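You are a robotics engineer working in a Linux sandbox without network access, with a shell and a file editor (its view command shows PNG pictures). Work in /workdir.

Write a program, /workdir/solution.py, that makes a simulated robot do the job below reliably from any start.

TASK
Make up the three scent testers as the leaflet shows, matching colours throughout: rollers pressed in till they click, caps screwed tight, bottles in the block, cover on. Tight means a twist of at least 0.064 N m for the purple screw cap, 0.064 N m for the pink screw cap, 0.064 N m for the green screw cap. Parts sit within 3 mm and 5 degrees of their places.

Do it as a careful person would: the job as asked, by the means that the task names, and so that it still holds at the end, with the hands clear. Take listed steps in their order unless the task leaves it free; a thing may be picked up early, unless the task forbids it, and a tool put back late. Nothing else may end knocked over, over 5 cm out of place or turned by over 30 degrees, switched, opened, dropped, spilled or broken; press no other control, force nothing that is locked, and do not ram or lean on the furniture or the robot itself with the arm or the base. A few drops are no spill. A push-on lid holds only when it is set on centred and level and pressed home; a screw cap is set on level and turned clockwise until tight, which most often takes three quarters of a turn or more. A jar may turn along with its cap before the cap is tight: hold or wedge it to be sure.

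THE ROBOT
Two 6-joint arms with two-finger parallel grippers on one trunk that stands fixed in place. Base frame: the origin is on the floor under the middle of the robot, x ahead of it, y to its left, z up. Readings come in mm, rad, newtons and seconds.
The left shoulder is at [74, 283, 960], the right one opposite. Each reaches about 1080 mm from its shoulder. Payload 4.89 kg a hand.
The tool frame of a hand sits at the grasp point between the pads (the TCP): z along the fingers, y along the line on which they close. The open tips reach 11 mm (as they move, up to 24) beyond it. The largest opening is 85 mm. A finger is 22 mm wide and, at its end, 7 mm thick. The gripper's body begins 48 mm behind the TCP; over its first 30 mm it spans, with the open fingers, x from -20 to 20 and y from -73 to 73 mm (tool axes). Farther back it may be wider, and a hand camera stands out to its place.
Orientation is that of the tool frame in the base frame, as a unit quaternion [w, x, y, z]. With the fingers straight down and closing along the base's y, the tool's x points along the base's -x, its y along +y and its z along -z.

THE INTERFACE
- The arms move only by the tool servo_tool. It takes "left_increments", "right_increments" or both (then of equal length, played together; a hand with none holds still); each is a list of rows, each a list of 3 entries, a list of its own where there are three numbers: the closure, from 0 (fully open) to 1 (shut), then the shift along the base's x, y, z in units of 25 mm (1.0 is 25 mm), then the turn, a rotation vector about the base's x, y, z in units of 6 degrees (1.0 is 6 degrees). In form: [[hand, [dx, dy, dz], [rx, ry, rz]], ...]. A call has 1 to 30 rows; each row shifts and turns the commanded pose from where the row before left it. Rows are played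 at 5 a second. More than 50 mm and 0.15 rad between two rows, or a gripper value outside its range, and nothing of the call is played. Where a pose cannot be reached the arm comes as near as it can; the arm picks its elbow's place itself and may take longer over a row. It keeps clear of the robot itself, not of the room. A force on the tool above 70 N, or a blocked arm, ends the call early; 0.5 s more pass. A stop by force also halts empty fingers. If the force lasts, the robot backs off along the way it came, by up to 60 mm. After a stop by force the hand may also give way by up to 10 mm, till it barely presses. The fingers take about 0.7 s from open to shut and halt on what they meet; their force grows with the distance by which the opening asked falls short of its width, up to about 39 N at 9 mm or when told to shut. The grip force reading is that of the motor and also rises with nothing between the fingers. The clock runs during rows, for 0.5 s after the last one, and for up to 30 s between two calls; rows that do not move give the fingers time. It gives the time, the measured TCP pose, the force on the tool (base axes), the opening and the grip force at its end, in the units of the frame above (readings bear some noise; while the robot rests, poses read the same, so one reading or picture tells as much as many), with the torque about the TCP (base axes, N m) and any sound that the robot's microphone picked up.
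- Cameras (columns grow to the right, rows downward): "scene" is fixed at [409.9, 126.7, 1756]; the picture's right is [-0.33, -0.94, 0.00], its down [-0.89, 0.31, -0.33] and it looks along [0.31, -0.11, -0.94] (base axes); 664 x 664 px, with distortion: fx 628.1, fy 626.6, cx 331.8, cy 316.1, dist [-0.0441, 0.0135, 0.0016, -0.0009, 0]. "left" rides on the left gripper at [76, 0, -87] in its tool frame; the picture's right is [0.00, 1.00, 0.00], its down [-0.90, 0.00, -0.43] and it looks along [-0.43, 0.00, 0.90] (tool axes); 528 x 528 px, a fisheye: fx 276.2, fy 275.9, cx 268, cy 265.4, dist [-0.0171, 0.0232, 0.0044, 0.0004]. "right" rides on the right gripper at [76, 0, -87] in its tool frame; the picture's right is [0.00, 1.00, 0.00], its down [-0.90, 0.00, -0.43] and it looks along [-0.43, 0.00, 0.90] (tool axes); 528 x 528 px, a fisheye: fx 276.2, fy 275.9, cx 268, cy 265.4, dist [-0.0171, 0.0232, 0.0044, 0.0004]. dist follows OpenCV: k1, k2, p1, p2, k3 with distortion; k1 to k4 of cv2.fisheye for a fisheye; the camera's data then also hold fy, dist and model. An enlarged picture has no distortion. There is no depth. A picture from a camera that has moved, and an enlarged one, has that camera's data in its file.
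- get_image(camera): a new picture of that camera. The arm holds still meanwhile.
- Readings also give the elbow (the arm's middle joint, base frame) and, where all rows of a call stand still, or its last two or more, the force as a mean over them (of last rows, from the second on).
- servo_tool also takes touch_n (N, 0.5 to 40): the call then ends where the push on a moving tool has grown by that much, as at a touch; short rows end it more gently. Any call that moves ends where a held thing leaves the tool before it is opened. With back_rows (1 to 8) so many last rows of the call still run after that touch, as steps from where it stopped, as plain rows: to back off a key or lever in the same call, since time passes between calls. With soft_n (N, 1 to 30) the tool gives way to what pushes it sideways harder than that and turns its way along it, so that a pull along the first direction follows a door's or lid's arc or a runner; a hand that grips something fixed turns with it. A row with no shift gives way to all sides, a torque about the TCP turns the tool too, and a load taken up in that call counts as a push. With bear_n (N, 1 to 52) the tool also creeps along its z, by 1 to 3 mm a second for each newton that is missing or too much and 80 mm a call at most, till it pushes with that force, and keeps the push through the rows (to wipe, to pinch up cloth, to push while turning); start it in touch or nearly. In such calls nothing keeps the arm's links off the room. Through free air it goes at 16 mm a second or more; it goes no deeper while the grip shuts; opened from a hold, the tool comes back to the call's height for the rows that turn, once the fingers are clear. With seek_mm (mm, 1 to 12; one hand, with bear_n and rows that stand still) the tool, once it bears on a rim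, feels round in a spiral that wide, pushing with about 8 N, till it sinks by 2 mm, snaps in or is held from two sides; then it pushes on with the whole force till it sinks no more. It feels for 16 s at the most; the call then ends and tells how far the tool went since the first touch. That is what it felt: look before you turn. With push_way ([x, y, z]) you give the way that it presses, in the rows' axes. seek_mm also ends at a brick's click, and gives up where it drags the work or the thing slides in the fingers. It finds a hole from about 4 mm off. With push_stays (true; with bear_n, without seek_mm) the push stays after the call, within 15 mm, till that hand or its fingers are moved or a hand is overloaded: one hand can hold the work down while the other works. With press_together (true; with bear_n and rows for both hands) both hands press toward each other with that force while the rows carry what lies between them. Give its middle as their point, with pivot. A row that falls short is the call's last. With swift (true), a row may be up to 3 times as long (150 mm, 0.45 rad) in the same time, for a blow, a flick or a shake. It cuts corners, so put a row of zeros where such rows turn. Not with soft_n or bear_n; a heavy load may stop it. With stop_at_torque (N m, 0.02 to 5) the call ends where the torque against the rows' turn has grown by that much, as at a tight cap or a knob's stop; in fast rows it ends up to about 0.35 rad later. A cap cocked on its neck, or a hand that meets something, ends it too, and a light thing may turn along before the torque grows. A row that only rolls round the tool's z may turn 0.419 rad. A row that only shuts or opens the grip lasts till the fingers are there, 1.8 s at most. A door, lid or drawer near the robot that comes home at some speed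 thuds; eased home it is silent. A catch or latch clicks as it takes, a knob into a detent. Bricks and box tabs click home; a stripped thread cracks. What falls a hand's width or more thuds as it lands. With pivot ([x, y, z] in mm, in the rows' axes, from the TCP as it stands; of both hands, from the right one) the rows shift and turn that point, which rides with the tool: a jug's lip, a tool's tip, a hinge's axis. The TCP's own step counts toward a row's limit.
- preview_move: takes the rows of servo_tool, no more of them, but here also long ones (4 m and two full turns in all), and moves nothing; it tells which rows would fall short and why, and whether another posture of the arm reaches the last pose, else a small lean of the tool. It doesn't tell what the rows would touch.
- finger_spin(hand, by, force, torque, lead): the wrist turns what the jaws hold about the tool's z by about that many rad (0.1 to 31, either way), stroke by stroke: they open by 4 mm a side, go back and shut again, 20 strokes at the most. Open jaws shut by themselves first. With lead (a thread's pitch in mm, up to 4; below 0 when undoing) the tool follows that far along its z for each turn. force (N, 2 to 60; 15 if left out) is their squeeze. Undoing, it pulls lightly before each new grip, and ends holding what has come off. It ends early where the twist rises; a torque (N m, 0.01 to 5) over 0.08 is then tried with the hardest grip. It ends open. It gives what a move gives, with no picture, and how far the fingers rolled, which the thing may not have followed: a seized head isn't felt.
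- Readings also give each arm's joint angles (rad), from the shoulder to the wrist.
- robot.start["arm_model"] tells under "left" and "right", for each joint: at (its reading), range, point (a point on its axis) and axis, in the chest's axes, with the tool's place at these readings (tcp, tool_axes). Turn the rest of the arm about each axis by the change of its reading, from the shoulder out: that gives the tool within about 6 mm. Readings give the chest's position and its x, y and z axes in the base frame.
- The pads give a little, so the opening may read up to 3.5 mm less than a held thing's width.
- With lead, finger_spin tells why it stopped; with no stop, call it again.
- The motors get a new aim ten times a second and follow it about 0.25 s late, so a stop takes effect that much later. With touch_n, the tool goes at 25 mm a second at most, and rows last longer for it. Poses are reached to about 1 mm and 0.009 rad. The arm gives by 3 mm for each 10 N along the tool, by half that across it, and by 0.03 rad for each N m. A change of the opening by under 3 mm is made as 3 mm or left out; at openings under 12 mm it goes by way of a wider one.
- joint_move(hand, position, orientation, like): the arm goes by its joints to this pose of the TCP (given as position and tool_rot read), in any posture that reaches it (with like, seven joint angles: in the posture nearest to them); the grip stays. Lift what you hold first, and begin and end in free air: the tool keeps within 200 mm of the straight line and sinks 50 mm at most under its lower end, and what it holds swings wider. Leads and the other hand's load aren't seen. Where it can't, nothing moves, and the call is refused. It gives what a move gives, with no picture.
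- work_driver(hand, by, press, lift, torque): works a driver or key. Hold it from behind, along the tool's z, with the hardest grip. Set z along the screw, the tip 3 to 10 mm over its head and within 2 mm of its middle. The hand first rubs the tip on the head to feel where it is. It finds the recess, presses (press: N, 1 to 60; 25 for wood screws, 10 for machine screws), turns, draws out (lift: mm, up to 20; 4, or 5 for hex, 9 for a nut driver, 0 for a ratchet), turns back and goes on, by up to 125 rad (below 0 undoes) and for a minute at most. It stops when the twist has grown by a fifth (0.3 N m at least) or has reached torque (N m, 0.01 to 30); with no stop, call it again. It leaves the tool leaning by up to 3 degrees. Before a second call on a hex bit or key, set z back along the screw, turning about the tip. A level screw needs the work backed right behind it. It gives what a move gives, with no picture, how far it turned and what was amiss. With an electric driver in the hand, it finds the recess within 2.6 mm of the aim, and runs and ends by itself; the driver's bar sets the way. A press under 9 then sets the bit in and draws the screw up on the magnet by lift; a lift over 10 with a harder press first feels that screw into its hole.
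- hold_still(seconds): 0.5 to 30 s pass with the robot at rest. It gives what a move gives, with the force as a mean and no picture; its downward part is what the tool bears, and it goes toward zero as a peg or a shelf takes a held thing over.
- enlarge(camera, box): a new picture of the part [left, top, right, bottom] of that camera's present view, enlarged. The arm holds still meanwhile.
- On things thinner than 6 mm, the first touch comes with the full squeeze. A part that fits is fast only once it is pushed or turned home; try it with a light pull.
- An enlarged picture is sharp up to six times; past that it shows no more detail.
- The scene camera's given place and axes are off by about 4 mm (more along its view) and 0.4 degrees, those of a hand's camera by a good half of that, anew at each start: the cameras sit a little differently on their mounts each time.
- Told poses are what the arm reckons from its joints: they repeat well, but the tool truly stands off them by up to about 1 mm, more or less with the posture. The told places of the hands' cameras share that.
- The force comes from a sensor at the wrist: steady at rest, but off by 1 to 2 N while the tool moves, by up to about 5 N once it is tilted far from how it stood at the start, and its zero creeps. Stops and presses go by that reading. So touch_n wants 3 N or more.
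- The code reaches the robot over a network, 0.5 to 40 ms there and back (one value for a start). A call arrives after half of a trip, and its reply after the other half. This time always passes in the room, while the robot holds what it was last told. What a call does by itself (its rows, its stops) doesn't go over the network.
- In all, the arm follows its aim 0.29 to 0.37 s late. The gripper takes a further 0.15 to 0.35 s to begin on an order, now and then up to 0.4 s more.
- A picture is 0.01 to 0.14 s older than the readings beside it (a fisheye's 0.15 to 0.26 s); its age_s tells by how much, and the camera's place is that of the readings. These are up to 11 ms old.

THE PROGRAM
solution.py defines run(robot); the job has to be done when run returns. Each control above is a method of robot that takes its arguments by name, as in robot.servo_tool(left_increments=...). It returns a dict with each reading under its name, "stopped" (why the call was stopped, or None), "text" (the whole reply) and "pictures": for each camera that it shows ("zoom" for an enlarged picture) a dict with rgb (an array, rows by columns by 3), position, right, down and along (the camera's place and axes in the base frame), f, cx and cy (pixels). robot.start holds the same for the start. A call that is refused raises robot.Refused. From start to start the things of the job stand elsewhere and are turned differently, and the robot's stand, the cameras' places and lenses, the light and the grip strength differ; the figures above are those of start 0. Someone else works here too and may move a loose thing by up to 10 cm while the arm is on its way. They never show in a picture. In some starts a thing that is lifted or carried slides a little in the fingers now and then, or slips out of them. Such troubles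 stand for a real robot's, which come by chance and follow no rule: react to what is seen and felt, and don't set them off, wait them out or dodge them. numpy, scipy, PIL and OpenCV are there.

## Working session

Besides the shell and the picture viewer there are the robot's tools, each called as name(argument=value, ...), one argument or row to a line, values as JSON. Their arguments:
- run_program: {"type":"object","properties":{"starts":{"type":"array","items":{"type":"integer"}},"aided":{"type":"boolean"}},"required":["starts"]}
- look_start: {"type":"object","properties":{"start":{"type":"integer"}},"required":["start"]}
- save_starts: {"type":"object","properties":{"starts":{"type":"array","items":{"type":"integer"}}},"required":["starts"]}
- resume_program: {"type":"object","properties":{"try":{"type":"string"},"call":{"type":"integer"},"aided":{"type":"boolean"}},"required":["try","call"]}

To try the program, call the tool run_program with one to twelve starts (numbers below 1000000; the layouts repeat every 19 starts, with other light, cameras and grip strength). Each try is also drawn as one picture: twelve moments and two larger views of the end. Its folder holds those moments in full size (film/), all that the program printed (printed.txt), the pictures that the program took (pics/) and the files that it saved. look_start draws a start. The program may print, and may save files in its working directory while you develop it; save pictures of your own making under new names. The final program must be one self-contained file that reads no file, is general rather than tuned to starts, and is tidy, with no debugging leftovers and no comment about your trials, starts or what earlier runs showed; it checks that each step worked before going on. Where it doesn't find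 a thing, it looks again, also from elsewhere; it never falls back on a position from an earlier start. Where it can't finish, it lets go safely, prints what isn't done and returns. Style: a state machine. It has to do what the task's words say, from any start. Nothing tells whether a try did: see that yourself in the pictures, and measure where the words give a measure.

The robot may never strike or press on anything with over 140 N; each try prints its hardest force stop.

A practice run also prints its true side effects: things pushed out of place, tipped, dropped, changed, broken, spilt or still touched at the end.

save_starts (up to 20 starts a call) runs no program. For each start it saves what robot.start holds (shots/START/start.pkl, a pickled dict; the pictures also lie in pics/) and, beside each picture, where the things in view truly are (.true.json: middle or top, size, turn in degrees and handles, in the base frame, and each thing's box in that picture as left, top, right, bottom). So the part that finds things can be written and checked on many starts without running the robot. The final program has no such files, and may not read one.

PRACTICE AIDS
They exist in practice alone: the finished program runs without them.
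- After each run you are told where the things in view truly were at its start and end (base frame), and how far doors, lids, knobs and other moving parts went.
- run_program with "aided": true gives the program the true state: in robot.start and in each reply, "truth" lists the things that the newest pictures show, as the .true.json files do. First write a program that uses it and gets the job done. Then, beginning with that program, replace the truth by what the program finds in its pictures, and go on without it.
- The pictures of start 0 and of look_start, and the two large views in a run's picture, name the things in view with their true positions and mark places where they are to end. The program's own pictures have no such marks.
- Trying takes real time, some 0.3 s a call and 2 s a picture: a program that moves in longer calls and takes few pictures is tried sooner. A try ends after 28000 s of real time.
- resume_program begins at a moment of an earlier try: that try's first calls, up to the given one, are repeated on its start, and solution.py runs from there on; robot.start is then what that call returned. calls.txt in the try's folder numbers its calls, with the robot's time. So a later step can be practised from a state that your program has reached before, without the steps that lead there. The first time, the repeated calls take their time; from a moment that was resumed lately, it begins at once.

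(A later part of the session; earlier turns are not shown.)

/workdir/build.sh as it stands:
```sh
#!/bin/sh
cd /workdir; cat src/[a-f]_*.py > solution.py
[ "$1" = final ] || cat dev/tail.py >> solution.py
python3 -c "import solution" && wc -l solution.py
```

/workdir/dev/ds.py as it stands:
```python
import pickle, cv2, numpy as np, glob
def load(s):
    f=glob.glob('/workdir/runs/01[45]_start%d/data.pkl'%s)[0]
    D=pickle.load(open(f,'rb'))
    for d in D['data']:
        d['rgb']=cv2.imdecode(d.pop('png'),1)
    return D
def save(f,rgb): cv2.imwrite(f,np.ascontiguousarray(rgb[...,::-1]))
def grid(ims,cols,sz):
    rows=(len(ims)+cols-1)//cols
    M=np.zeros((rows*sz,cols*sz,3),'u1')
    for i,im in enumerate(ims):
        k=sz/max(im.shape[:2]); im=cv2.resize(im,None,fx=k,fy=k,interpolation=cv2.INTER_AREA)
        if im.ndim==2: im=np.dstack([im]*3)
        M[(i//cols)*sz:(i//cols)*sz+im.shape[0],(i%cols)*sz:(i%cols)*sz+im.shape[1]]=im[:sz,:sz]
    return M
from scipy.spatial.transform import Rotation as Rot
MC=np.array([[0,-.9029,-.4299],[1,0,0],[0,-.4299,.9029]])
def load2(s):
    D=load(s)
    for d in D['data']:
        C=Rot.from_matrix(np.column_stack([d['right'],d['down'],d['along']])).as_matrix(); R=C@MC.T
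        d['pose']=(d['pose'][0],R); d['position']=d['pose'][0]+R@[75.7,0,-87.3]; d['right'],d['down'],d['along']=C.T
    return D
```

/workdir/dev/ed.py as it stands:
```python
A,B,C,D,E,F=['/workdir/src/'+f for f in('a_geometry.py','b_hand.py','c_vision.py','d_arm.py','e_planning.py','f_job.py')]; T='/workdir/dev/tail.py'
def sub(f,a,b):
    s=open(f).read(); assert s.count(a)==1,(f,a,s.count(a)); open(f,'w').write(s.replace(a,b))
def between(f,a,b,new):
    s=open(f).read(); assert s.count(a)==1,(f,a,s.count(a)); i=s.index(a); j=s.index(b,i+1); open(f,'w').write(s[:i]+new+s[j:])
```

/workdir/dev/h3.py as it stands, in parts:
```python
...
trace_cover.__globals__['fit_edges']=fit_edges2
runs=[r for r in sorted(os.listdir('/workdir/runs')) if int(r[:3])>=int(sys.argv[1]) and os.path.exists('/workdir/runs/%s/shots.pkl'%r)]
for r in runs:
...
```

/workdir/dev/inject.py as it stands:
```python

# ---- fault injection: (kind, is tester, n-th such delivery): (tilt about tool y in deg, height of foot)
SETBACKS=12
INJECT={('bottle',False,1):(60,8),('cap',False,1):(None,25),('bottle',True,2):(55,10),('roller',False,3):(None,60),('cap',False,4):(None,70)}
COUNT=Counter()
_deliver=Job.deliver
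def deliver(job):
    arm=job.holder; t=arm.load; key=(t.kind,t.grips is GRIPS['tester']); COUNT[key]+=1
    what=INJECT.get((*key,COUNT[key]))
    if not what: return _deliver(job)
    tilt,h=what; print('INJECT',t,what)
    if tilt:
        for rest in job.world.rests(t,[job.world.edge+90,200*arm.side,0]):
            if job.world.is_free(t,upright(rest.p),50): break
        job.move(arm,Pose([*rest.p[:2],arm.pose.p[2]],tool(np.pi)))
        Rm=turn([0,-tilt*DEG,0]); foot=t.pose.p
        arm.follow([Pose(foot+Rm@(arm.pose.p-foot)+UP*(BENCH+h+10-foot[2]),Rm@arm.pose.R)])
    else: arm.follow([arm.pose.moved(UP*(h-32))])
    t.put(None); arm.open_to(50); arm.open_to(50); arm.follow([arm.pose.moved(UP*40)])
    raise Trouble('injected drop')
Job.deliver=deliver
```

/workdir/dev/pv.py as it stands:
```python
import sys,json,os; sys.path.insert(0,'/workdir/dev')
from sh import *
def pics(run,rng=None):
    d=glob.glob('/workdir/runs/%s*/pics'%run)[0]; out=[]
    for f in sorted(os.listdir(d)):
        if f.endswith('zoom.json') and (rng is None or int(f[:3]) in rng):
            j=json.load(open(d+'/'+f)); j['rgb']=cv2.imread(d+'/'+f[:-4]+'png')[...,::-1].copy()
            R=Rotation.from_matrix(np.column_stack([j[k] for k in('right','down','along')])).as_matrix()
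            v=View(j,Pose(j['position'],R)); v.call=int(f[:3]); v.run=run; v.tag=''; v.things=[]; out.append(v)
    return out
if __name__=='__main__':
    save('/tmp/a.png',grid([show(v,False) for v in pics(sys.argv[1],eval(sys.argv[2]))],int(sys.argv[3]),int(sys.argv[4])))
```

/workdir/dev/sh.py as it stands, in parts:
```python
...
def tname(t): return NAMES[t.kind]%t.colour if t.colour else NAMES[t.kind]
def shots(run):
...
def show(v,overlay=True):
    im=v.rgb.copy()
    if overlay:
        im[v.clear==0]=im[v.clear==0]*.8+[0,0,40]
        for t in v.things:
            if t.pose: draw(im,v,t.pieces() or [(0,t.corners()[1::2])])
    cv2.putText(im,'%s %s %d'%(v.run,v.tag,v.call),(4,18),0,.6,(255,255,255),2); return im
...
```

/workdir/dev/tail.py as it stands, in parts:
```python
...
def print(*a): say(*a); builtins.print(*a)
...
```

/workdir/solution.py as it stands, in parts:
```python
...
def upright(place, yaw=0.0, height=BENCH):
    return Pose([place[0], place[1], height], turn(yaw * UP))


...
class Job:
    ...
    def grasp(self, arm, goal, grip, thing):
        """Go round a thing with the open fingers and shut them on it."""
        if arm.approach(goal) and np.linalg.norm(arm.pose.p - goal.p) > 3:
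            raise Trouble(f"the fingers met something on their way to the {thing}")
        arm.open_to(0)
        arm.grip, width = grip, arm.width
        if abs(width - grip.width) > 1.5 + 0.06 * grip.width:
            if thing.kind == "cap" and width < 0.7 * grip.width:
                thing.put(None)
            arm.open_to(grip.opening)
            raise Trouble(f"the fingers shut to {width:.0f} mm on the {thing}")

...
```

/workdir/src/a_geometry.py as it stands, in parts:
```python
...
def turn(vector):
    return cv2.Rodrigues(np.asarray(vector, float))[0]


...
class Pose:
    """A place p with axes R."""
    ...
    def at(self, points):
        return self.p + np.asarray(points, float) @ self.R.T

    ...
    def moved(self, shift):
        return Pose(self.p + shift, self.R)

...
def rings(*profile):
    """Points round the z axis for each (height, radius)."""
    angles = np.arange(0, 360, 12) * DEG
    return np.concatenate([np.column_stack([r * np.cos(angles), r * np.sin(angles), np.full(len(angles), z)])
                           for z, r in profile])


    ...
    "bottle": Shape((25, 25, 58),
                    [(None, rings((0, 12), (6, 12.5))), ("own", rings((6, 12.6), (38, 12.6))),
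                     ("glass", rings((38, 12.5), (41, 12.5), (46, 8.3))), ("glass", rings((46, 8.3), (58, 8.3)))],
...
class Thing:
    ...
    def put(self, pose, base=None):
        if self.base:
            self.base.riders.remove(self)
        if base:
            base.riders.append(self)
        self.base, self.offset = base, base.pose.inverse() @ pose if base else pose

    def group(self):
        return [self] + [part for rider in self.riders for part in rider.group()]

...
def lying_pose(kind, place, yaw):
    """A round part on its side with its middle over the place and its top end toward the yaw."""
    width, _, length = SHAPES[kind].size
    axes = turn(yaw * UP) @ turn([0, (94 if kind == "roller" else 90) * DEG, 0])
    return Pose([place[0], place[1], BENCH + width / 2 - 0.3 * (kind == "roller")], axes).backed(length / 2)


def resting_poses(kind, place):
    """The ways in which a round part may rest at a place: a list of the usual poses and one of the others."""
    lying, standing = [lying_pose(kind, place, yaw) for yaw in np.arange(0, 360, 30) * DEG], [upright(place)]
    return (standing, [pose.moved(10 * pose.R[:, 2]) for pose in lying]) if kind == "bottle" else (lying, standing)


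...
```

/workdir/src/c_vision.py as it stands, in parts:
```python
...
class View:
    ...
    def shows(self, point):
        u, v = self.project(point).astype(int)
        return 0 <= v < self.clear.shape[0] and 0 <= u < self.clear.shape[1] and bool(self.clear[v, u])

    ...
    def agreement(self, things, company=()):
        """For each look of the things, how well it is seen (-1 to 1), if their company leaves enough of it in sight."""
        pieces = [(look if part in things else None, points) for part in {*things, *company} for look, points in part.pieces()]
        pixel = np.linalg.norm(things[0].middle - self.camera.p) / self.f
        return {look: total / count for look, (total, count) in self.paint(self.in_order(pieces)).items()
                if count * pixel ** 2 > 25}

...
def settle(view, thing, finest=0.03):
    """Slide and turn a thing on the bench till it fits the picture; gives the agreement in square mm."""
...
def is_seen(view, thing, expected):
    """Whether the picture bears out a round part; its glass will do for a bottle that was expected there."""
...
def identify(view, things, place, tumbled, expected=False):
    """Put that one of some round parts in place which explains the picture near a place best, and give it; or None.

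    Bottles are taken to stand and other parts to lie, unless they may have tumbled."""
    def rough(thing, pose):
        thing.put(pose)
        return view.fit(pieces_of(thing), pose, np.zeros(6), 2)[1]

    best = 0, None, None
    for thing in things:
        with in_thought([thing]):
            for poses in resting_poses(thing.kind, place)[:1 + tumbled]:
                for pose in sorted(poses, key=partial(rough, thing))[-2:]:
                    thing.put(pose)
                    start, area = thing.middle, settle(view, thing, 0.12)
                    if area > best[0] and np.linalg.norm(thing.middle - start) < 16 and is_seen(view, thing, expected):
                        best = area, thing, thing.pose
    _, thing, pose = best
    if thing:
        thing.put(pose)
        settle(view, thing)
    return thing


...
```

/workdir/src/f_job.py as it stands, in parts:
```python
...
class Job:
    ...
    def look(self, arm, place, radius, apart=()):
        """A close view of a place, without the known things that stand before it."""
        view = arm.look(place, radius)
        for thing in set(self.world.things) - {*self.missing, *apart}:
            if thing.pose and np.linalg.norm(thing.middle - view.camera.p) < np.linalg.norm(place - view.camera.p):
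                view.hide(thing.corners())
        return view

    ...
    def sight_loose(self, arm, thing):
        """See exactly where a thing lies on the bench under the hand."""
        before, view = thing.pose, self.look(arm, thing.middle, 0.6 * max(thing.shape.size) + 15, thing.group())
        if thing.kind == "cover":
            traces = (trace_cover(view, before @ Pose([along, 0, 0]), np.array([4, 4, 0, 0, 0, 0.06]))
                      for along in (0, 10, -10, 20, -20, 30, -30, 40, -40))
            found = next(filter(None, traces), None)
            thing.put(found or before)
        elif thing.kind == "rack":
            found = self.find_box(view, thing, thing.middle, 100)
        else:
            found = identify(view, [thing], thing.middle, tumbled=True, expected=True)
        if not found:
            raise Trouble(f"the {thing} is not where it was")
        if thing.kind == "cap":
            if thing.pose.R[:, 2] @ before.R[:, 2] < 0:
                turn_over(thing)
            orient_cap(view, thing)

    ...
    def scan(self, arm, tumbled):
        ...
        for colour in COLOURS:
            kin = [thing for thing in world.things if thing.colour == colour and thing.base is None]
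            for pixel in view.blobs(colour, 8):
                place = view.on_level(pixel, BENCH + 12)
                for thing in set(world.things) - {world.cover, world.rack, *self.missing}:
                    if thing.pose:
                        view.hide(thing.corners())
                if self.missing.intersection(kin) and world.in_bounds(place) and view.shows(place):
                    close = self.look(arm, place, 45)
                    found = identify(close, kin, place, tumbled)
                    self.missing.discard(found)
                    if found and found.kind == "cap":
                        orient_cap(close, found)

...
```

run_program(
  starts=[15,8],
  aided=true,
)

```text
start 15: the program ran to its end; ended at 1259 s after 726 calls; force stops 0; side effects: none; picture: runs/029_start15/film.png
truly, at the start (base frame, mm): tester block middle [795.0, 24.0, 765.0], turned 172.0 degrees; purple tester bottle middle [829.0, 117.0, 779.0], turned 21.0 degrees; pink tester bottle middle [771.0, 291.0, 779.0], turned -152.0 degrees; green tester bottle middle [744.0, -57.0, 779.0], turned -133.0 degrees; clear cover middle [872.0, 302.0, 789.0], turned 117.0 degrees; purple roller middle [763.0, -162.0, 757.0], turned -109.0 degrees; purple screw cap middle [811.0, -205.0, 761.0], turned 55.0 degrees; pink roller middle [785.0, 225.0, 757.0], turned 14.0 degrees; pink screw cap middle [899.0, -39.0, 761.0], turned -1.0 degrees; green roller middle [845.0, -137.0, 757.0], turned 130.0 degrees; green screw cap middle [836.0, -65.0, 761.0], turned 89.0 degrees; roller rack middle [900.0, -140.0, 756.0], turned -90.0 degrees
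truly, at the end (base frame, mm): tester block middle [795.0, 24.0, 765.0], turned 172.0 degrees; purple tester bottle middle [837.0, 19.0, 787.0], turned 176.0 degrees; pink tester bottle middle [733.0, -211.0, 763.0], turned 90.0 degrees; green tester bottle middle [754.0, 30.0, 787.0], turned -130.0 degrees; clear cover middle [872.0, 302.0, 789.0], turned 117.0 degrees; purple roller middle [837.0, 19.0, 820.0], turned 144.0 degrees; purple screw cap middle [837.0, 19.0, 820.0], turned -33.0 degrees; pink roller middle [700.0, -211.0, 763.0], turned -90.0 degrees; pink screw cap middle [700.0, -211.0, 763.0], turned 90.0 degrees; green roller middle [754.0, 30.0, 820.0], turned -20.0 degrees; green screw cap middle [836.0, -65.0, 761.0], turned 89.0 degrees
INJECT purple bottle (60, 8)
Trouble: injected drop
Trouble: the purple roller is not where it was
INJECT green roller (None, 60)
Trouble: injected drop
INJECT pink cap (None, 25)
Trouble: injected drop
INJECT pink bottle (55, 10)
Trouble: injected drop
Trouble: the pink bottle keeps lying otherwise than thought
Trouble: the pink bottle is not where it was
Trouble: the pink bottle keeps lying otherwise than thought
Trouble: the pink bottle keeps lying otherwise than thought
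Trouble: the pink bottle keeps lying otherwise than thought
Trouble: the pink bottle keeps lying otherwise than thought
Trouble: the pink bottle keeps lying otherwise than thought
Not done: cover, pink bottle, green bottle, green cap

start 8: the program ran to its end; ended at 1204 s after 853 calls; force stops 0; side effects: ts purple broken; picture: runs/029_start8/film.png
truly, at the start (base frame, mm): tester block middle [842.0, 140.0, 765.0], turned 20.0 degrees; purple tester bottle middle [832.0, -12.0, 779.0], turned -161.0 degrees; pink tester bottle middle [784.0, 283.0, 779.0], turned 134.0 degrees; green tester bottle middle [719.0, 175.0, 779.0], turned 69.0 degrees; clear cover middle [832.0, 469.0, 789.0], turned 13.0 degrees; purple roller middle [740.0, -165.0, 757.0], turned 38.0 degrees; purple screw cap middle [733.0, 43.0, 761.0], turned 66.0 degrees; pink roller middle [851.0, 301.0, 757.0], turned -150.0 degrees; pink screw cap middle [831.0, -129.0, 761.0], turned 35.0 degrees; green roller middle [821.0, -74.0, 757.0], turned 103.0 degrees; green screw cap middle [789.0, 231.0, 761.0], turned 72.0 degrees
truly, at the end (base frame, mm): tester block middle [842.0, 140.0, 765.0], turned 20.0 degrees; purple tester bottle middle [7919.0, -9402.0, -60001.0], turned 64.0 degrees; pink tester bottle middle [784.0, 283.0, 779.0], turned 134.0 degrees; green tester bottle middle [719.0, 175.0, 779.0], turned 69.0 degrees; clear cover middle [832.0, 469.0, 789.0], turned 13.0 degrees; purple roller middle [740.0, -165.0, 757.0], turned 38.0 degrees; purple screw cap middle [733.0, 43.0, 761.0], turned 66.0 degrees; pink roller middle [851.0, 301.0, 757.0], turned -150.0 degrees; pink screw cap middle [831.0, -129.0, 761.0], turned 35.0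 degrees; green roller middle [821.0, -74.0, 757.0], turned 103.0 degrees; green screw cap middle [789.0, 231.0, 761.0], turned 72.0 degrees
truly, parts that move: spray button slides from 0 (shut) to 4 (open) mm: -0 at the start, -0 to -0 on the way, -0 at the end
INJECT purple bottle (60, 8)
Trouble: injected drop
Trouble: not found: purple bottle
Trouble: not found: purple bottle
Trouble: not found: purple bottle
Trouble: not found: purple bottle
Trouble: not found: purple bottle
Trouble: not found: purple bottle
Trouble: not found: purple bottle
Trouble: not found: purple bottle
Trouble: not found: purple bottle
Trouble: not found: purple bottle
Trouble: not found: purple bottle
Not done: cover, purple bottle, pink bottle, green bottle, purple roller, pink roller, green roller, purple cap, pink cap, green cap
```

```bash
cd /workdir && grep -A22 "INJECT pink bottle" runs/029_start15/log.txt | cut -c1-170; grep -A14 "INJECT purple bottle" runs/029_start15/log.txt | cut -c1-170;  grep -B3 -A5 "purple roller is not" runs/029_start15/log.txt | cut -c1-170; python3 - <<'E'
import sys; sys.path.insert(0,'/workdir/dev')
from sh import *
S=[v for v in shots('029_start15') if v.tag=='loose' and v.things[0].kind=='bottle' and v.call>400]
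save('/tmp/a.png',grid([show(v) for v in S[:8]],4,350))
E
```

```text
 869 #526 INJECT pink bottle (55, 10)
 887 #532 Trouble: injected drop
 897 #536    ** truth moved pink tester bottle [795.0, 24.0, 787.0] -> [733.0, -211.0, 763.0] 90.0 90
 909 #547 searched; missing []
 909 #547        pink bottle err [-25.2   0.8  -0.5] -92 tilt 90
 909 #547 FETCH pink bottle right -62  43 to rest [ 776. -105.  750.]
 918 #550   hover pink bottle err [-40.3  -0.3  -0.5] 90 tilt 90 {'pi': 0.79, 'gl': 0.45} 
 918 #550 FETCH pink bottle right 62  22 
 924 #553   hover pink bottle err [-26.2   0.7  -0.5] -92 tilt 90 {'pi': 0.84, 'gl': 0.4} 
 924 #553 FETCH pink bottle right -62  43 to rest [ 776. -105.  750.]
 932 #556   hover pink bottle err [-39.9  -0.5  -0.5] 93 tilt 90 {'pi': 0.8, 'gl': 0.45} 
 932 #556 FETCH pink bottle right 62  22 
 938 #559   hover pink bottle err [-25.6   0.9  -0.5] -93 tilt 90 {'pi': 0.8, 'gl': 0.37} 
 938 #559 Trouble: the pink bottle keeps lying otherwise than thought
 960 #573 searched; missing []
 960 #573        pink bottle err [-24.8   1.5  -0.5] -89 tilt 90
 960 #573 FETCH pink bottle right -62  43 to rest [ 776. -105.  750.]
 969 #576   hover pink bottle err [-39.2  -0.6  -0.5] 91 tilt 90 {'pi': 0.8, 'gl': 0.48} 
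 969 #576 FETCH pink bottle right 50  22 
 975 #579   hover pink bottle err [-25.7   1.6  -0.5] -96 tilt 90 {'pi': 0.79} 
 975 #579 FETCH pink bottle right 76  18 
 984 #583   hover pink bottle err [-14.5  -1.9  -0.5] 148 tilt 90 {'pi': 0.51, 'gl': -0.5} 
 984 #583 FETCH pink bottle right 50  22 
  76 #51 INJECT purple bottle (60, 8)
  84 #56 Trouble: injected drop
  92 #59    ** truth moved purple tester bottle [829.0, 117.0, 779.0] -> [737.0, 138.0, 763.0] 90.0 90
 104 #78 searched; missing []
 104 #78        purple bottle err [-0.4  0.1 -0.5] 90 tilt 90
 104 #78        pink cap err [-0.4 -0.5  0.5] -179 tilt 90
 104 #78 FETCH pink cap right -112  36 to rest [811.   89.5 761.5]
 112 #81   hover pink cap err [0.6 0.2 0.5] -0 tilt 90 {'pi': 1.0} (1, np.float32(0.030005217))
 112 #81 FETCH purple bottle right 76  25 
 117 #84   hover purple bottle err [ 1.2  0.1 -0.5] 90 tilt 90 {'gl': 0.33, 'pu': 0.92} 
 124 #89   grasp 16.3 [ 0.1 -0.2  0.5]
 125 #91   lifted err [ 1.3 -0.8  0.3] 88 tilt 90 tool [ 1.4  0.8 -0. ] w 16.3 F [ 0.2 -0.5 -1.1]
 131 #93   block [795.7  24.3] 172.2 z -0.1 err [ 0.7  0.3 -0.1] 0 0.99
 134 #95   held err [-0.3 -0.1 -1. ] 0 tilt 1 tool [ 1.   0.3 -0.2] w 16.3 F [ 1.2  0.8 -2.1]
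 139 #98    !! ['touch'] [840.8, 3.6, 819.8] [1.1, 1.4, -0.6]
 290 #190 FETCH purple roller right 78  24 
 300 #194    ** truth moved purple roller [763.0, -162.0, 757.0] -> [740.0, -209.0, 757.0] -145.0 94
 300 #194   hover purple roller err [23.  47.7  0.2] 35 tilt 94 {'pu': -1.0, 'pa': -1.0} 
 300 #194 Trouble: the purple roller is not where it was
 323 #210 searched; missing []
 323 #210        purple roller err [0.  0.9 0.2] 32 tilt 94
 323 #210        pink cap err [ 4.9 -6.3  0.5] 94 tilt 90
 323 #210 FETCH purple roller right 74  22 
 329 #213   hover purple roller err [1.1 1.3 0.2] 32 tilt 94 {'pu': 0.93, 'pa': 0.68} 
```

View /tmp/a.png

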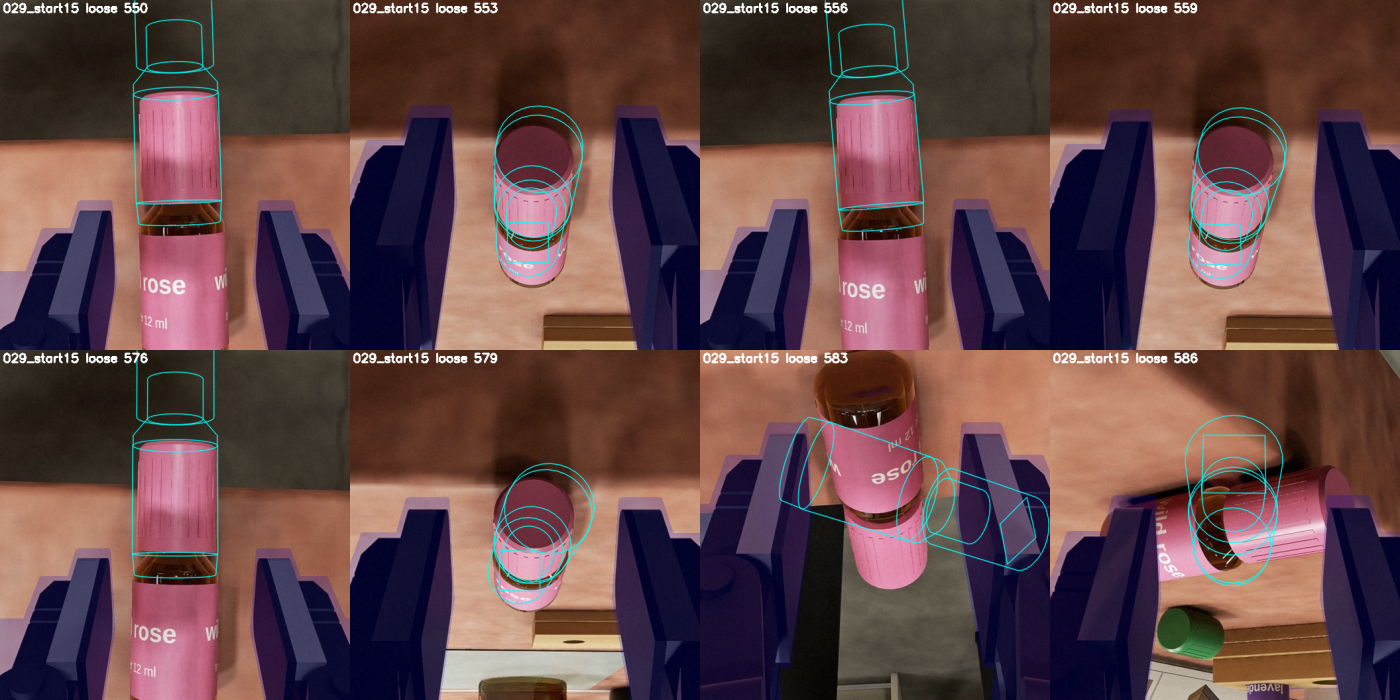

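```bash
cd /workdir && grep -h "grasp " runs/02[4-9]*/log.txt | awk '{print int($4*2)/2}' | sort -n | uniq -c | tr '\n' ';'; echo; python3 - <<'E'
exec(open('/workdir/dev/ed.py').read())
sub(A,'[(None, rings((0, 12), (6, 12.5))), ("own"','[("glass", rings((0, 12), (6, 12.5))), ("own"')
sub(A,'''    return (standing, [pose.moved(10 * pose.R[:, 2]) for pose in lying]) if kind == "bottle" else (lying, standing)''',
'''    if kind == "bottle":   # its label or its cap may be at the place
        return standing, [pose.moved(along * pose.R[:, 2]) for pose in lying for along in (7, -33)]
    return lying, standing''')
sub(C,'''            for poses in resting_poses(thing.kind, place)[:1 + tumbled]:
                for pose in sorted(poses, key=partial(rough, thing))[-2:]:
                    thing.put(pose)
                    start, area = thing.middle, settle(view, thing, 0.12)
                    if area > best[0] and np.linalg.norm(thing.middle - start) < 16 and is_seen(view, thing, expected):
                        best = area, thing, thing.pose
''','''            starts = [thing.pose] * expected
            for poses in resting_poses(thing.kind, place)[:1 + tumbled]:
                starts += sorted(poses, key=partial(rough, thing))[-1 - len(poses) // 8:]
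            for pose in starts:
                thing.put(pose)
                start, area = thing.middle, settle(view, thing, 0.12)
                if area > best[0] and np.linalg.norm(thing.middle - start) < 16 and is_seen(view, thing, expected):
                    best = area, thing, thing.pose
''')
sub(F,'0.6 * max(thing.shape.size) + 15, thing.group())','0.6 * max(thing.shape.size) + 15 + 8 * len(thing.riders), thing.group())')
sub(F,'close = self.look(arm, place, 45)','close = self.look(arm, place, 70 if tumbled else 45)')
E
cat > /tmp/t7.py <<'E'
import sys; sys.path.insert(0,'/workdir/dev')
from pv import *
S=[v for v in shots('029_start15') if v.tag=='loose' and v.things[0].kind=='bottle' and v.call>400]
true=lying_pose('bottle',[733,-211],np.pi); ims=[]
for v in S[:8]:
    t=v.things[0]; t.put(true.moved([3,-2,0])); ok=identify(v,[t],t.middle,True,True); ims.append(show(v)); a=settle(v,t); e=t.middle-true.at([0,0,29])
    t.put(Pose(true.at([0,0,84]),true.R@turn([np.pi,0,0]))); print(v.call,bool(ok),e,'%.0f reversed %.0f'%(a,settle(v,t)))
for v in pics('029_start15',range(536,580)):
    if v.f>700 and v.shows(true.at([0,0,62])) and v.shows(true.at([0,0,22])):
        for z in(22,62):
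            t.put(None); ok=identify(v,[t],true.at([0,0,z]),True); print(v.call,z,ok and (t.middle-true.at([0,0,29]),t.pose.R[:,2]))
save('/tmp/a.png',grid(ims,4,300))
E
OMP_NUM_THREADS=1 python3 /tmp/t7.py
cat > dev/h4.py <<'E'
import sys; sys.path.insert(0,'/workdir/dev')
from sh import *
import os
runs=[r for r in sorted(os.listdir('/workdir/runs')) if int(r[:3])>=int(sys.argv[1]) and os.path.exists('/workdir/runs/%s/shots.pkl'%r)]
E=[]
for r in runs:
    for v in shots(r):
        t=v.things[0]
        if v.tag=='loose' and t.kind in sys.argv[2] and tname(t) in v.truth and t.pose and not t.riders:
            T=v.truth[tname(t)]
            if np.linalg.norm(t.middle-T['centre'])>8: continue
            e0=np.linalg.norm((t.middle-T['centre'])[:2]); t.put(t.pose.moved([1.5,-1.5,0]))
            ok=identify(v,[t],t.middle,True,True); e=np.linalg.norm((t.middle-T['centre'])[:2])
            E.append((bool(ok),e0,e,v.agreement([t]).get('glass',0)))
            if not ok or e>2: print(r,v.call,t,E[-1])
np.set_printoptions(precision=2); E=np.array(E,float); print(len(E),E.mean(0),E.min(0),E.max(0))
E
OMP_NUM_THREADS=1 python3 dev/h4.py 24 bottle
```

```text
      1 12.5;      2 13;      4 13.5;     27 14;     33 14.5;      8 15.5;     44 16;      8 16.5;      1 21.5;     53 22;    141 22.5;      1 23;      9 24;     31 24.5;      4 25;      1 44;      1 45.5;      2 46;      4 53.5;     11 54;
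550 True [-26.1  -0.2   0. ] 1264 reversed 1264
553 True [2.9 0.2 0. ] 1144 reversed 771
556 True [-25.9  -0.5   0. ] 1256 reversed 1256
559 True [2.3 0.1 0. ] 1142 reversed 736
576 True [-25.9  -0.5   0. ] 1273 reversed 1273
579 True [3.1 0.2 0. ] 941 reversed 158
583 True [0.  0.6 0. ] 996 reversed 578
586 True [0.8 0.5 0. ] 1145 reversed 729
62 [1.   0.7  0.7  0.31] [1.   0.01 0.04 0.11] [1.   2.11 1.83 0.45]
```

```bash
cd /workdir && python3 - <<'E'
exec(open('/workdir/dev/ed.py').read())
sub(F,'if abs(width - grip.width) > 1.5 + 0.06 * grip.width:','if abs(width - grip.width) > 1.8:')
I='/workdir/dev/inject.py'
between(I,'INJECT={','COUNT=',"INJECT={('bottle',True,1):(55,10),('cap',False,2):(None,90),('roller',False,1):(None,110),('cap',False,4):(None,70)}\n")
sub(I,'job.world.edge+90','job.world.edge+140'); sub(I,'upright(rest.p),50','upright(rest.p),45')
E
./build.sh; cat dev/inject.py >> solution.py
```

```text
1771 solution.py
```

run_program(
  starts=[16,17,18],
  aided=true,
)

```text
start 16: the program ran to its end; ended at 1307 s after 775 calls; force stops 0; side effects: none; picture: runs/030_start16/film.png
truly, at the start (base frame, mm): tester block middle [695.0, 33.0, 765.0], turned 39.0 degrees; purple tester bottle middle [630.0, 136.0, 779.0], turned 150.0 degrees; pink tester bottle middle [668.0, 255.0, 779.0], turned 80.0 degrees; green tester bottle middle [587.0, -13.0, 779.0], turned 172.0 degrees; clear cover middle [697.0, 365.0, 789.0], turned -98.0 degrees; purple roller middle [599.0, -67.0, 757.0], turned 143.0 degrees; purple screw cap middle [736.0, 173.0, 761.0], turned -126.0 degrees; pink roller middle [801.0, -185.0, 757.0], turned 21.0 degrees; pink screw cap middle [640.0, -135.0, 761.0], turned -32.0 degrees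; green roller middle [589.0, -165.0, 757.0], turned -137.0 degrees; green screw cap middle [700.0, -244.0, 761.0], turned 82.0 degrees; roller rack middle [750.0, -140.0, 756.0], turned -90.0 degrees; leaflet middle [884.0, 60.0, 870.0], turned -90.0 degrees; record card middle [948.0, 314.0, 751.0], turned -88.0 degrees
truly, at the end (base frame, mm): tester block middle [694.0, 28.0, 765.0], turned 40.0 degrees; purple tester bottle middle [662.0, 0.0, 787.0], turned -24.0 degrees; pink tester bottle middle [694.0, 28.0, 787.0], turned 120.0 degrees; green tester bottle middle [726.0, 55.0, 787.0], turned 33.0 degrees; clear cover middle [694.0, 27.0, 805.0], turned -140.0 degrees; purple roller middle [662.0, 0.0, 820.0], turned 136.0 degrees; purple screw cap middle [662.0, 0.0, 820.0], turned -105.0 degrees; pink roller middle [694.0, 28.0, 820.0], turned 50.0 degrees; pink screw cap middle [694.0, 28.0, 820.0], turned 136.0 degrees; green roller middle [726.0, 55.0, 820.0], turned -29.0 degrees; green screw cap middle [726.0, 55.0, 820.0], turned 143.0 degrees
truly, parts that move: spray button slides from 0 (shut) to 4 (open) mm: -0 at the start, -0 to -0 on the way, -0 at the end
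INJECT green roller (None, 110)
Trouble: injected drop
INJECT pink bottle (55, 10)
Trouble: injected drop
INJECT green cap (None, 90)
Trouble: injected drop
INJECT purple cap (None, 70)
Trouble: injected drop
Trouble: the purple cap did not come to stand at its place
Trouble: the purple cap did not come to stand at its place
The three testers are made up.

start 17: the program ran to its end; ended at 1089 s after 631 calls; force stops 0; side effects: none; picture: runs/030_start17/film.png
truly, at the start (base frame, mm): tester block middle [800.0, -72.0, 765.0], turned -94.0 degrees; purple tester bottle middle [660.0, 1.0, 779.0], turned -19.0 degrees; pink tester bottle middle [647.0, 292.0, 779.0], turned 155.0 degrees; green tester bottle middle [744.0, -232.0, 779.0], turned -5.0 degrees; clear cover middle [801.0, 259.0, 789.0], turned -121.0 degrees; purple roller middle [712.0, -103.0, 757.0], turned -25.0 degrees; purple screw cap middle [701.0, -388.0, 761.0], turned 52.0 degrees; pink roller middle [718.0, 13.0, 757.0], turned -89.0 degrees; pink screw cap middle [658.0, -150.0, 761.0], turned 141.0 degrees; green roller middle [752.0, -395.0, 757.0], turned -30.0 degrees; green screw cap middle [738.0, -183.0, 761.0], turned 5.0 degrees; roller rack middle [800.0, -240.0, 756.0], turned -90.0 degrees
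truly, at the end (base frame, mm): tester block middle [801.0, -73.0, 765.0], turned -95.0 degrees; purple tester bottle middle [805.0, -32.0, 787.0], turned -137.0 degrees; pink tester bottle middle [801.0, -73.0, 787.0], turned -137.0 degrees; green tester bottle middle [797.0, -115.0, 787.0], turned -124.0 degrees; clear cover middle [802.0, -74.0, 805.0], turned -95.0 degrees; purple roller middle [805.0, -32.0, 820.0], turned 140.0 degrees; purple screw cap middle [805.0, -32.0, 820.0], turned 163.0 degrees; pink roller middle [801.0, -73.0, 820.0], turned 11.0 degrees; pink screw cap middle [801.0, -73.0, 820.0], turned -166.0 degrees; green roller middle [797.0, -115.0, 820.0], turned 148.0 degrees; green screw cap middle [797.0, -115.0, 820.0], turned -21.0 degrees
truly, parts that move: spray button slides from 0 (shut) to 4 (open) mm: -0 at the start, -0 to -0 on the way, -0 at the end
INJECT purple roller (None, 110)
Trouble: injected drop
INJECT pink bottle (55, 10)
Trouble: injected drop
INJECT purple cap (None, 90)
Trouble: injected drop
INJECT green cap (None, 70)
Trouble: injected drop
The three testers are made up.

start 18: the program ran to its end; ended at 1086 s after 618 calls; force stops 0; side effects: none; picture: runs/030_start18/film.png
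truly, at the start (base frame, mm): tester block middle [728.0, 83.0, 765.0], turned -56.0 degrees; purple tester bottle middle [743.0, 198.0, 779.0], turned 34.0 degrees; pink tester bottle middle [776.0, 268.0, 779.0], turned 69.0 degrees; green tester bottle middle [835.0, 95.0, 779.0], turned 100.0 degrees; clear cover middle [845.0, 217.0, 789.0], turned -91.0 degrees; purple roller middle [832.0, -1.0, 757.0], turned 74.0 degrees; purple screw cap middle [724.0, -208.0, 761.0], turned 132.0 degrees; pink roller middle [696.0, -74.0, 757.0], turned 97.0 degrees; pink screw cap middle [740.0, -68.0, 761.0], turned -57.0 degrees; green roller middle [833.0, -240.0, 757.0], turned 41.0 degrees; green screw cap middle [789.0, -293.0, 761.0], turned 149.0 degrees
truly, at the end (base frame, mm): tester block middle [729.0, 81.0, 765.0], turned -56.0 degrees; purple tester bottle middle [706.0, 116.0, 787.0], turned -90.0 degrees; pink tester bottle middle [729.0, 82.0, 787.0], turned -118.0 degrees; green tester bottle middle [752.0, 46.0, 787.0], turned 9.0 degrees; clear cover middle [730.0, 81.0, 805.0], turned -56.0 degrees; purple roller middle [706.0, 116.0, 820.0], turned -37.0 degrees; purple screw cap middle [706.0, 116.0, 820.0], turned -156.0 degrees; pink roller middle [729.0, 82.0, 820.0], turned 31.0 degrees; pink screw cap middle [729.0, 82.0, 820.0], turned 135.0 degrees; green roller middle [752.0, 46.0, 820.0], turned 155.0 degrees; green screw cap middle [752.0, 46.0, 820.0], turned -16.0 degrees
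truly, parts that move: spray button slides from 0 (shut) to 4 (open) mm: -0 at the start, -0 to -0 on the way, -0 at the end
INJECT pink roller (None, 110)
Trouble: injected drop
INJECT pink bottle (55, 10)
Trouble: injected drop
INJECT purple cap (None, 90)
Trouble: injected drop
INJECT green cap (None, 70)
Trouble: injected drop
The three testers are made up.
```

```bash
cd /workdir; sed -n '/INJECT purple cap/,/SCREWED purple/p' runs/030_start16/log.txt | grep -v "'touch'\|grasp" | cut -c1-170; grep -h "twist" runs/030*/log.txt | cut -c1-200; for f in runs/030*/log.txt; do sed -n '/FETCH cover.*[0-9] $/,/PRESSED cover/p' $f | grep -E "touch|lowered|bore" | cut -c1-100; done
```

```text
 873 #519 INJECT purple cap (None, 70)
 878 #523 Trouble: injected drop
 894 #535 searched; missing []
 894 #535        purple cap err [-0.4 -0.  -0.5] -90 tilt 90
 894 #535 FETCH purple cap right 72  24 
 900 #538   hover purple cap err [-0.4  0.8 -0.5] 89 tilt 90 {'pu': 0.9} (0, np.float32(0.4413412))
 900 #538 FETCH purple cap left -90  42 to rest [639.8  56.6 761.5]
 912 #542   hover purple cap err [ 0.3 -0.8 -0.5] 90 tilt 90 {'pu': 0.97} (0, np.float32(0.24550869))
 920 #549   lifted err [-0.  -0.  -0.1] 89 tilt 90 tool [-0.  -0.  -0.1] w 22.8 F [ 0.8 -0.3 -0.1]
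 923 #551   held err [-0.6 -0.5 -0.8] 96 tilt 90 tool [-0.1 -0.8 -0.8] w 22.8 F [0.8 0.  0.2]
 927 #555   lowered [ 0.3 -0.1 -0.3] F [ 0.9 -0.6  0.6]
 931 #558 FETCH purple cap left 60  24 
 940 #562   hover purple cap err [ 0.8 -2.5 -0.5] 90 tilt 90 {'pu': 0.91} (1, np.float32(0.03627817))
 948 #569   lifted err [ 1.2 -2.5  0.6] 90 tilt 90 tool [ 2.7  0.2 -0.9] w 22.4 F [4.5 0.4 1.7]
 953 #571   block [695.9  32.7] 38.7 z 1.7 err [-1.1 -0.3  1.7] -0 0.96
 956 #573   held err [-0.4  1.5 -4.2] 0 tilt 2 tool [ 3.   0.7 -3.3] w 21.9 F [-3.9 -0.7  1.2]
 961 #576   lowered [ 0.1 -0.8 -5.1] F [-4.2 -0.4  6.6]
 961 #576 Trouble: the purple cap did not come to stand at its place
 964 #579   lifted err [-0.1  1.7 -3.6] 0 tilt 1 tool [ 2.3  0.5 -3.2] w 21.9 F [-3.7 -0.3  0.4]
 970 #581   held err [-2.5 -3.6 -0.3] 97 tilt 92 tool [ 3.6  0.4 -2.4] w 21.9 F [2.3 0.5 0.4]
 974 #584   lowered [ 0.1 -0.5 -0. ] F [2.3 0.6 1.7]
1004 #608 searched; missing []
1004 #608        cover err [-3.1 -3.5  0. ] -1 tilt 0
1004 #608        purple cap err [-2.  -3.  -1.5] 90 tilt 90
1004 #608 FETCH purple cap left 48  18 
1011 #611   hover purple cap err [-1.8 -4.4 -1.5] 91 tilt 90 {'pu': 0.76} (1, np.float32(0.07290652))
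1019 #618   lifted err [-2.  -3.8 -0.9] 89 tilt 90 tool [ 2.6 -0.1 -3.6] w 22.4 F [2.9 1.3 0. ]
1024 #620   block [694.5  30.2] 39.8 z 0.9 err [-0.5  0.2  0.9] -0 0.89
1027 #622   held err [-0.   1.9 -4.1] 0 tilt 0 tool [ 1.8  0.4 -4.1] w 22.4 F [-3.5 -0.8  0. ]
1032 #625   lowered [-0.3 -0.4 -4.8] F [-1.5  1.2  2.6]
1032 #625 Trouble: the purple cap did not come to stand at its place
1036 #628   lifted err [-0.1  2.  -4.3] 0 tilt 0 tool [ 1.8  0.5 -4.3] w 22.4 F [-3.  -0.6 -0.6]
1042 #630   held err [-3.5 -2.5 -1.2] 90 tilt 90 tool [ 2.4 -0.4 -3.8] w 22.4 F [ 0.6  1.1 -0.3]
1046 #633   lowered [-0.1  0.4 -0.5] F [0.3 1.  0.4]
1077 #653 searched; missing []
1077 #653        cover err [-3.3 -5.4  0. ] 2 tilt 0
1077 #653        purple cap err [-4.  -3.  -1.5] 90 tilt 90
1077 #653 FETCH purple cap left 72  22 
1084 #656   hover purple cap err [-2.  -1.2 -1.5] 90 tilt 90 {'pu': 0.99} (1, np.float32(0.025773238))
1092 #663   lifted err [-1.9 -1.  -1.4] 89 tilt 90 tool [ 1.6  0.1 -2. ] w 21.9 F [ 0.8  0.1 -1.3]
1096 #665   block [693.6  28.4] 39.9 z 1.1 err [-0.4 -0.6  1.1] -0 1.00
1099 #667   held err [ 1.2  0.1 -0.9] 0 tilt 0 tool [ 0.5 -0.3 -1.4] w 21.9 F [1.3 0.2 3.4]
1105 #670   lowered [-0.2 -0.8 -2.2] F [ 2.4 -0.1  4.7]
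1123 #677   block [693.   27.2] 39.9 z 1.0 err [-0.  -0.8  1. ] -0 0.96
1135 #683    bore 4 z 850.6 [1.3 0.1 3.6] 0.02
1158 #692    bore 4 z 847.7 [0.3 0.5 3.5] 0.01
1161 #694 SCREWED purple cap [ 0.   0.  46.5]
 562 #347   twist True [0.01, 0.07, 0.1, 0.09, 0.11, 0.07, 0.12, 0.11, 0.12, 0.44]
 827 #493   twist True [-0.01, 0.07, 0.08, 0.09, 0.11, 0.1, 0.12, 0.12, 0.28]
1218 #724   twist True [0.02, 0.07, 0.1, 0.11, 0.12, 0.12, 0.11, 0.12, 0.17, 0.12, 0.33]
 523 #313   twist True [0.01, 0.09, 0.1, 0.12, 0.06, 0.14, 0.11, 0.13, 0.28]
 793 #464   twist True [0.01, 0.07, 0.08, 0.1, 0.06, 0.12, 0.12, 0.13, 0.11, 0.25]
1001 #582   twist True [-0.01, 0.06, 0.09, 0.09, 0.08, 0.1, 0.12, 0.12, 0.12, 0.13, 0.34]
 498 #303   twist True [0.01, 0.09, 0.09, 0.1, 0.12, 0.12, 0.11, 0.14, 0.15, 0.15, 0.23]
 788 #454   twist True [0.01, 0.1, 0.12, 0.13, 0.13, 0.14, 0.14, 0.14, 0.11, 0.17, 0.26]
1006 #572   twist True [0.02, 0.1, 0.11, 0.12, 0.13, 0.13, 0.13, 0.15, 0.16, 0.15, 0.23]
1283 #763    !! ['touch'] [692.0, 27.2, 858.5] [2.3, -0.8, -1.4]
1286 #764   lowered [0.8 0.  0. ] F [ 0.5  2.1 18. ]
1298 #771    !! ['touch'] [692.5, 26.8, 868.4] [1.2, 0.1, 0.2]
1300 #772    bore 48 z 867.9 [-6.8  4.  46.7] 0.02
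1060 #618    !! ['touch'] [800.7, -73.0, 855.1] [0.8, -0.8, -1.4]
1063 #619   lowered [ 0.5 -0.3  0.1] F [ 0.2 -0.8 17.4]
1081 #627    !! ['touch'] [800.7, -72.5, 867.9] [0.2, -1.2, 0.5]
1083 #628    bore 48 z 867.3 [-10.2  -4.9  47.2] 0.02
1063 #606    !! ['touch'] [729.5, 80.6, 855.3] [-0.5, 0.9, 0.8]
1066 #607    !! ['touch'] [730.0, 80.4, 844.6] [0.4, 0.5, 1.4]
1066 #607   lowered [ 0.7 -0.5  0.9] F [0.4 0.5 1.4]
1077 #614    !! ['touch'] [729.4, 80.8, 867.7] [0.0, 0.4, 1.8]
1079 #615    bore 48 z 867.2 [-9.8  4.8 47.9] 0.04
```

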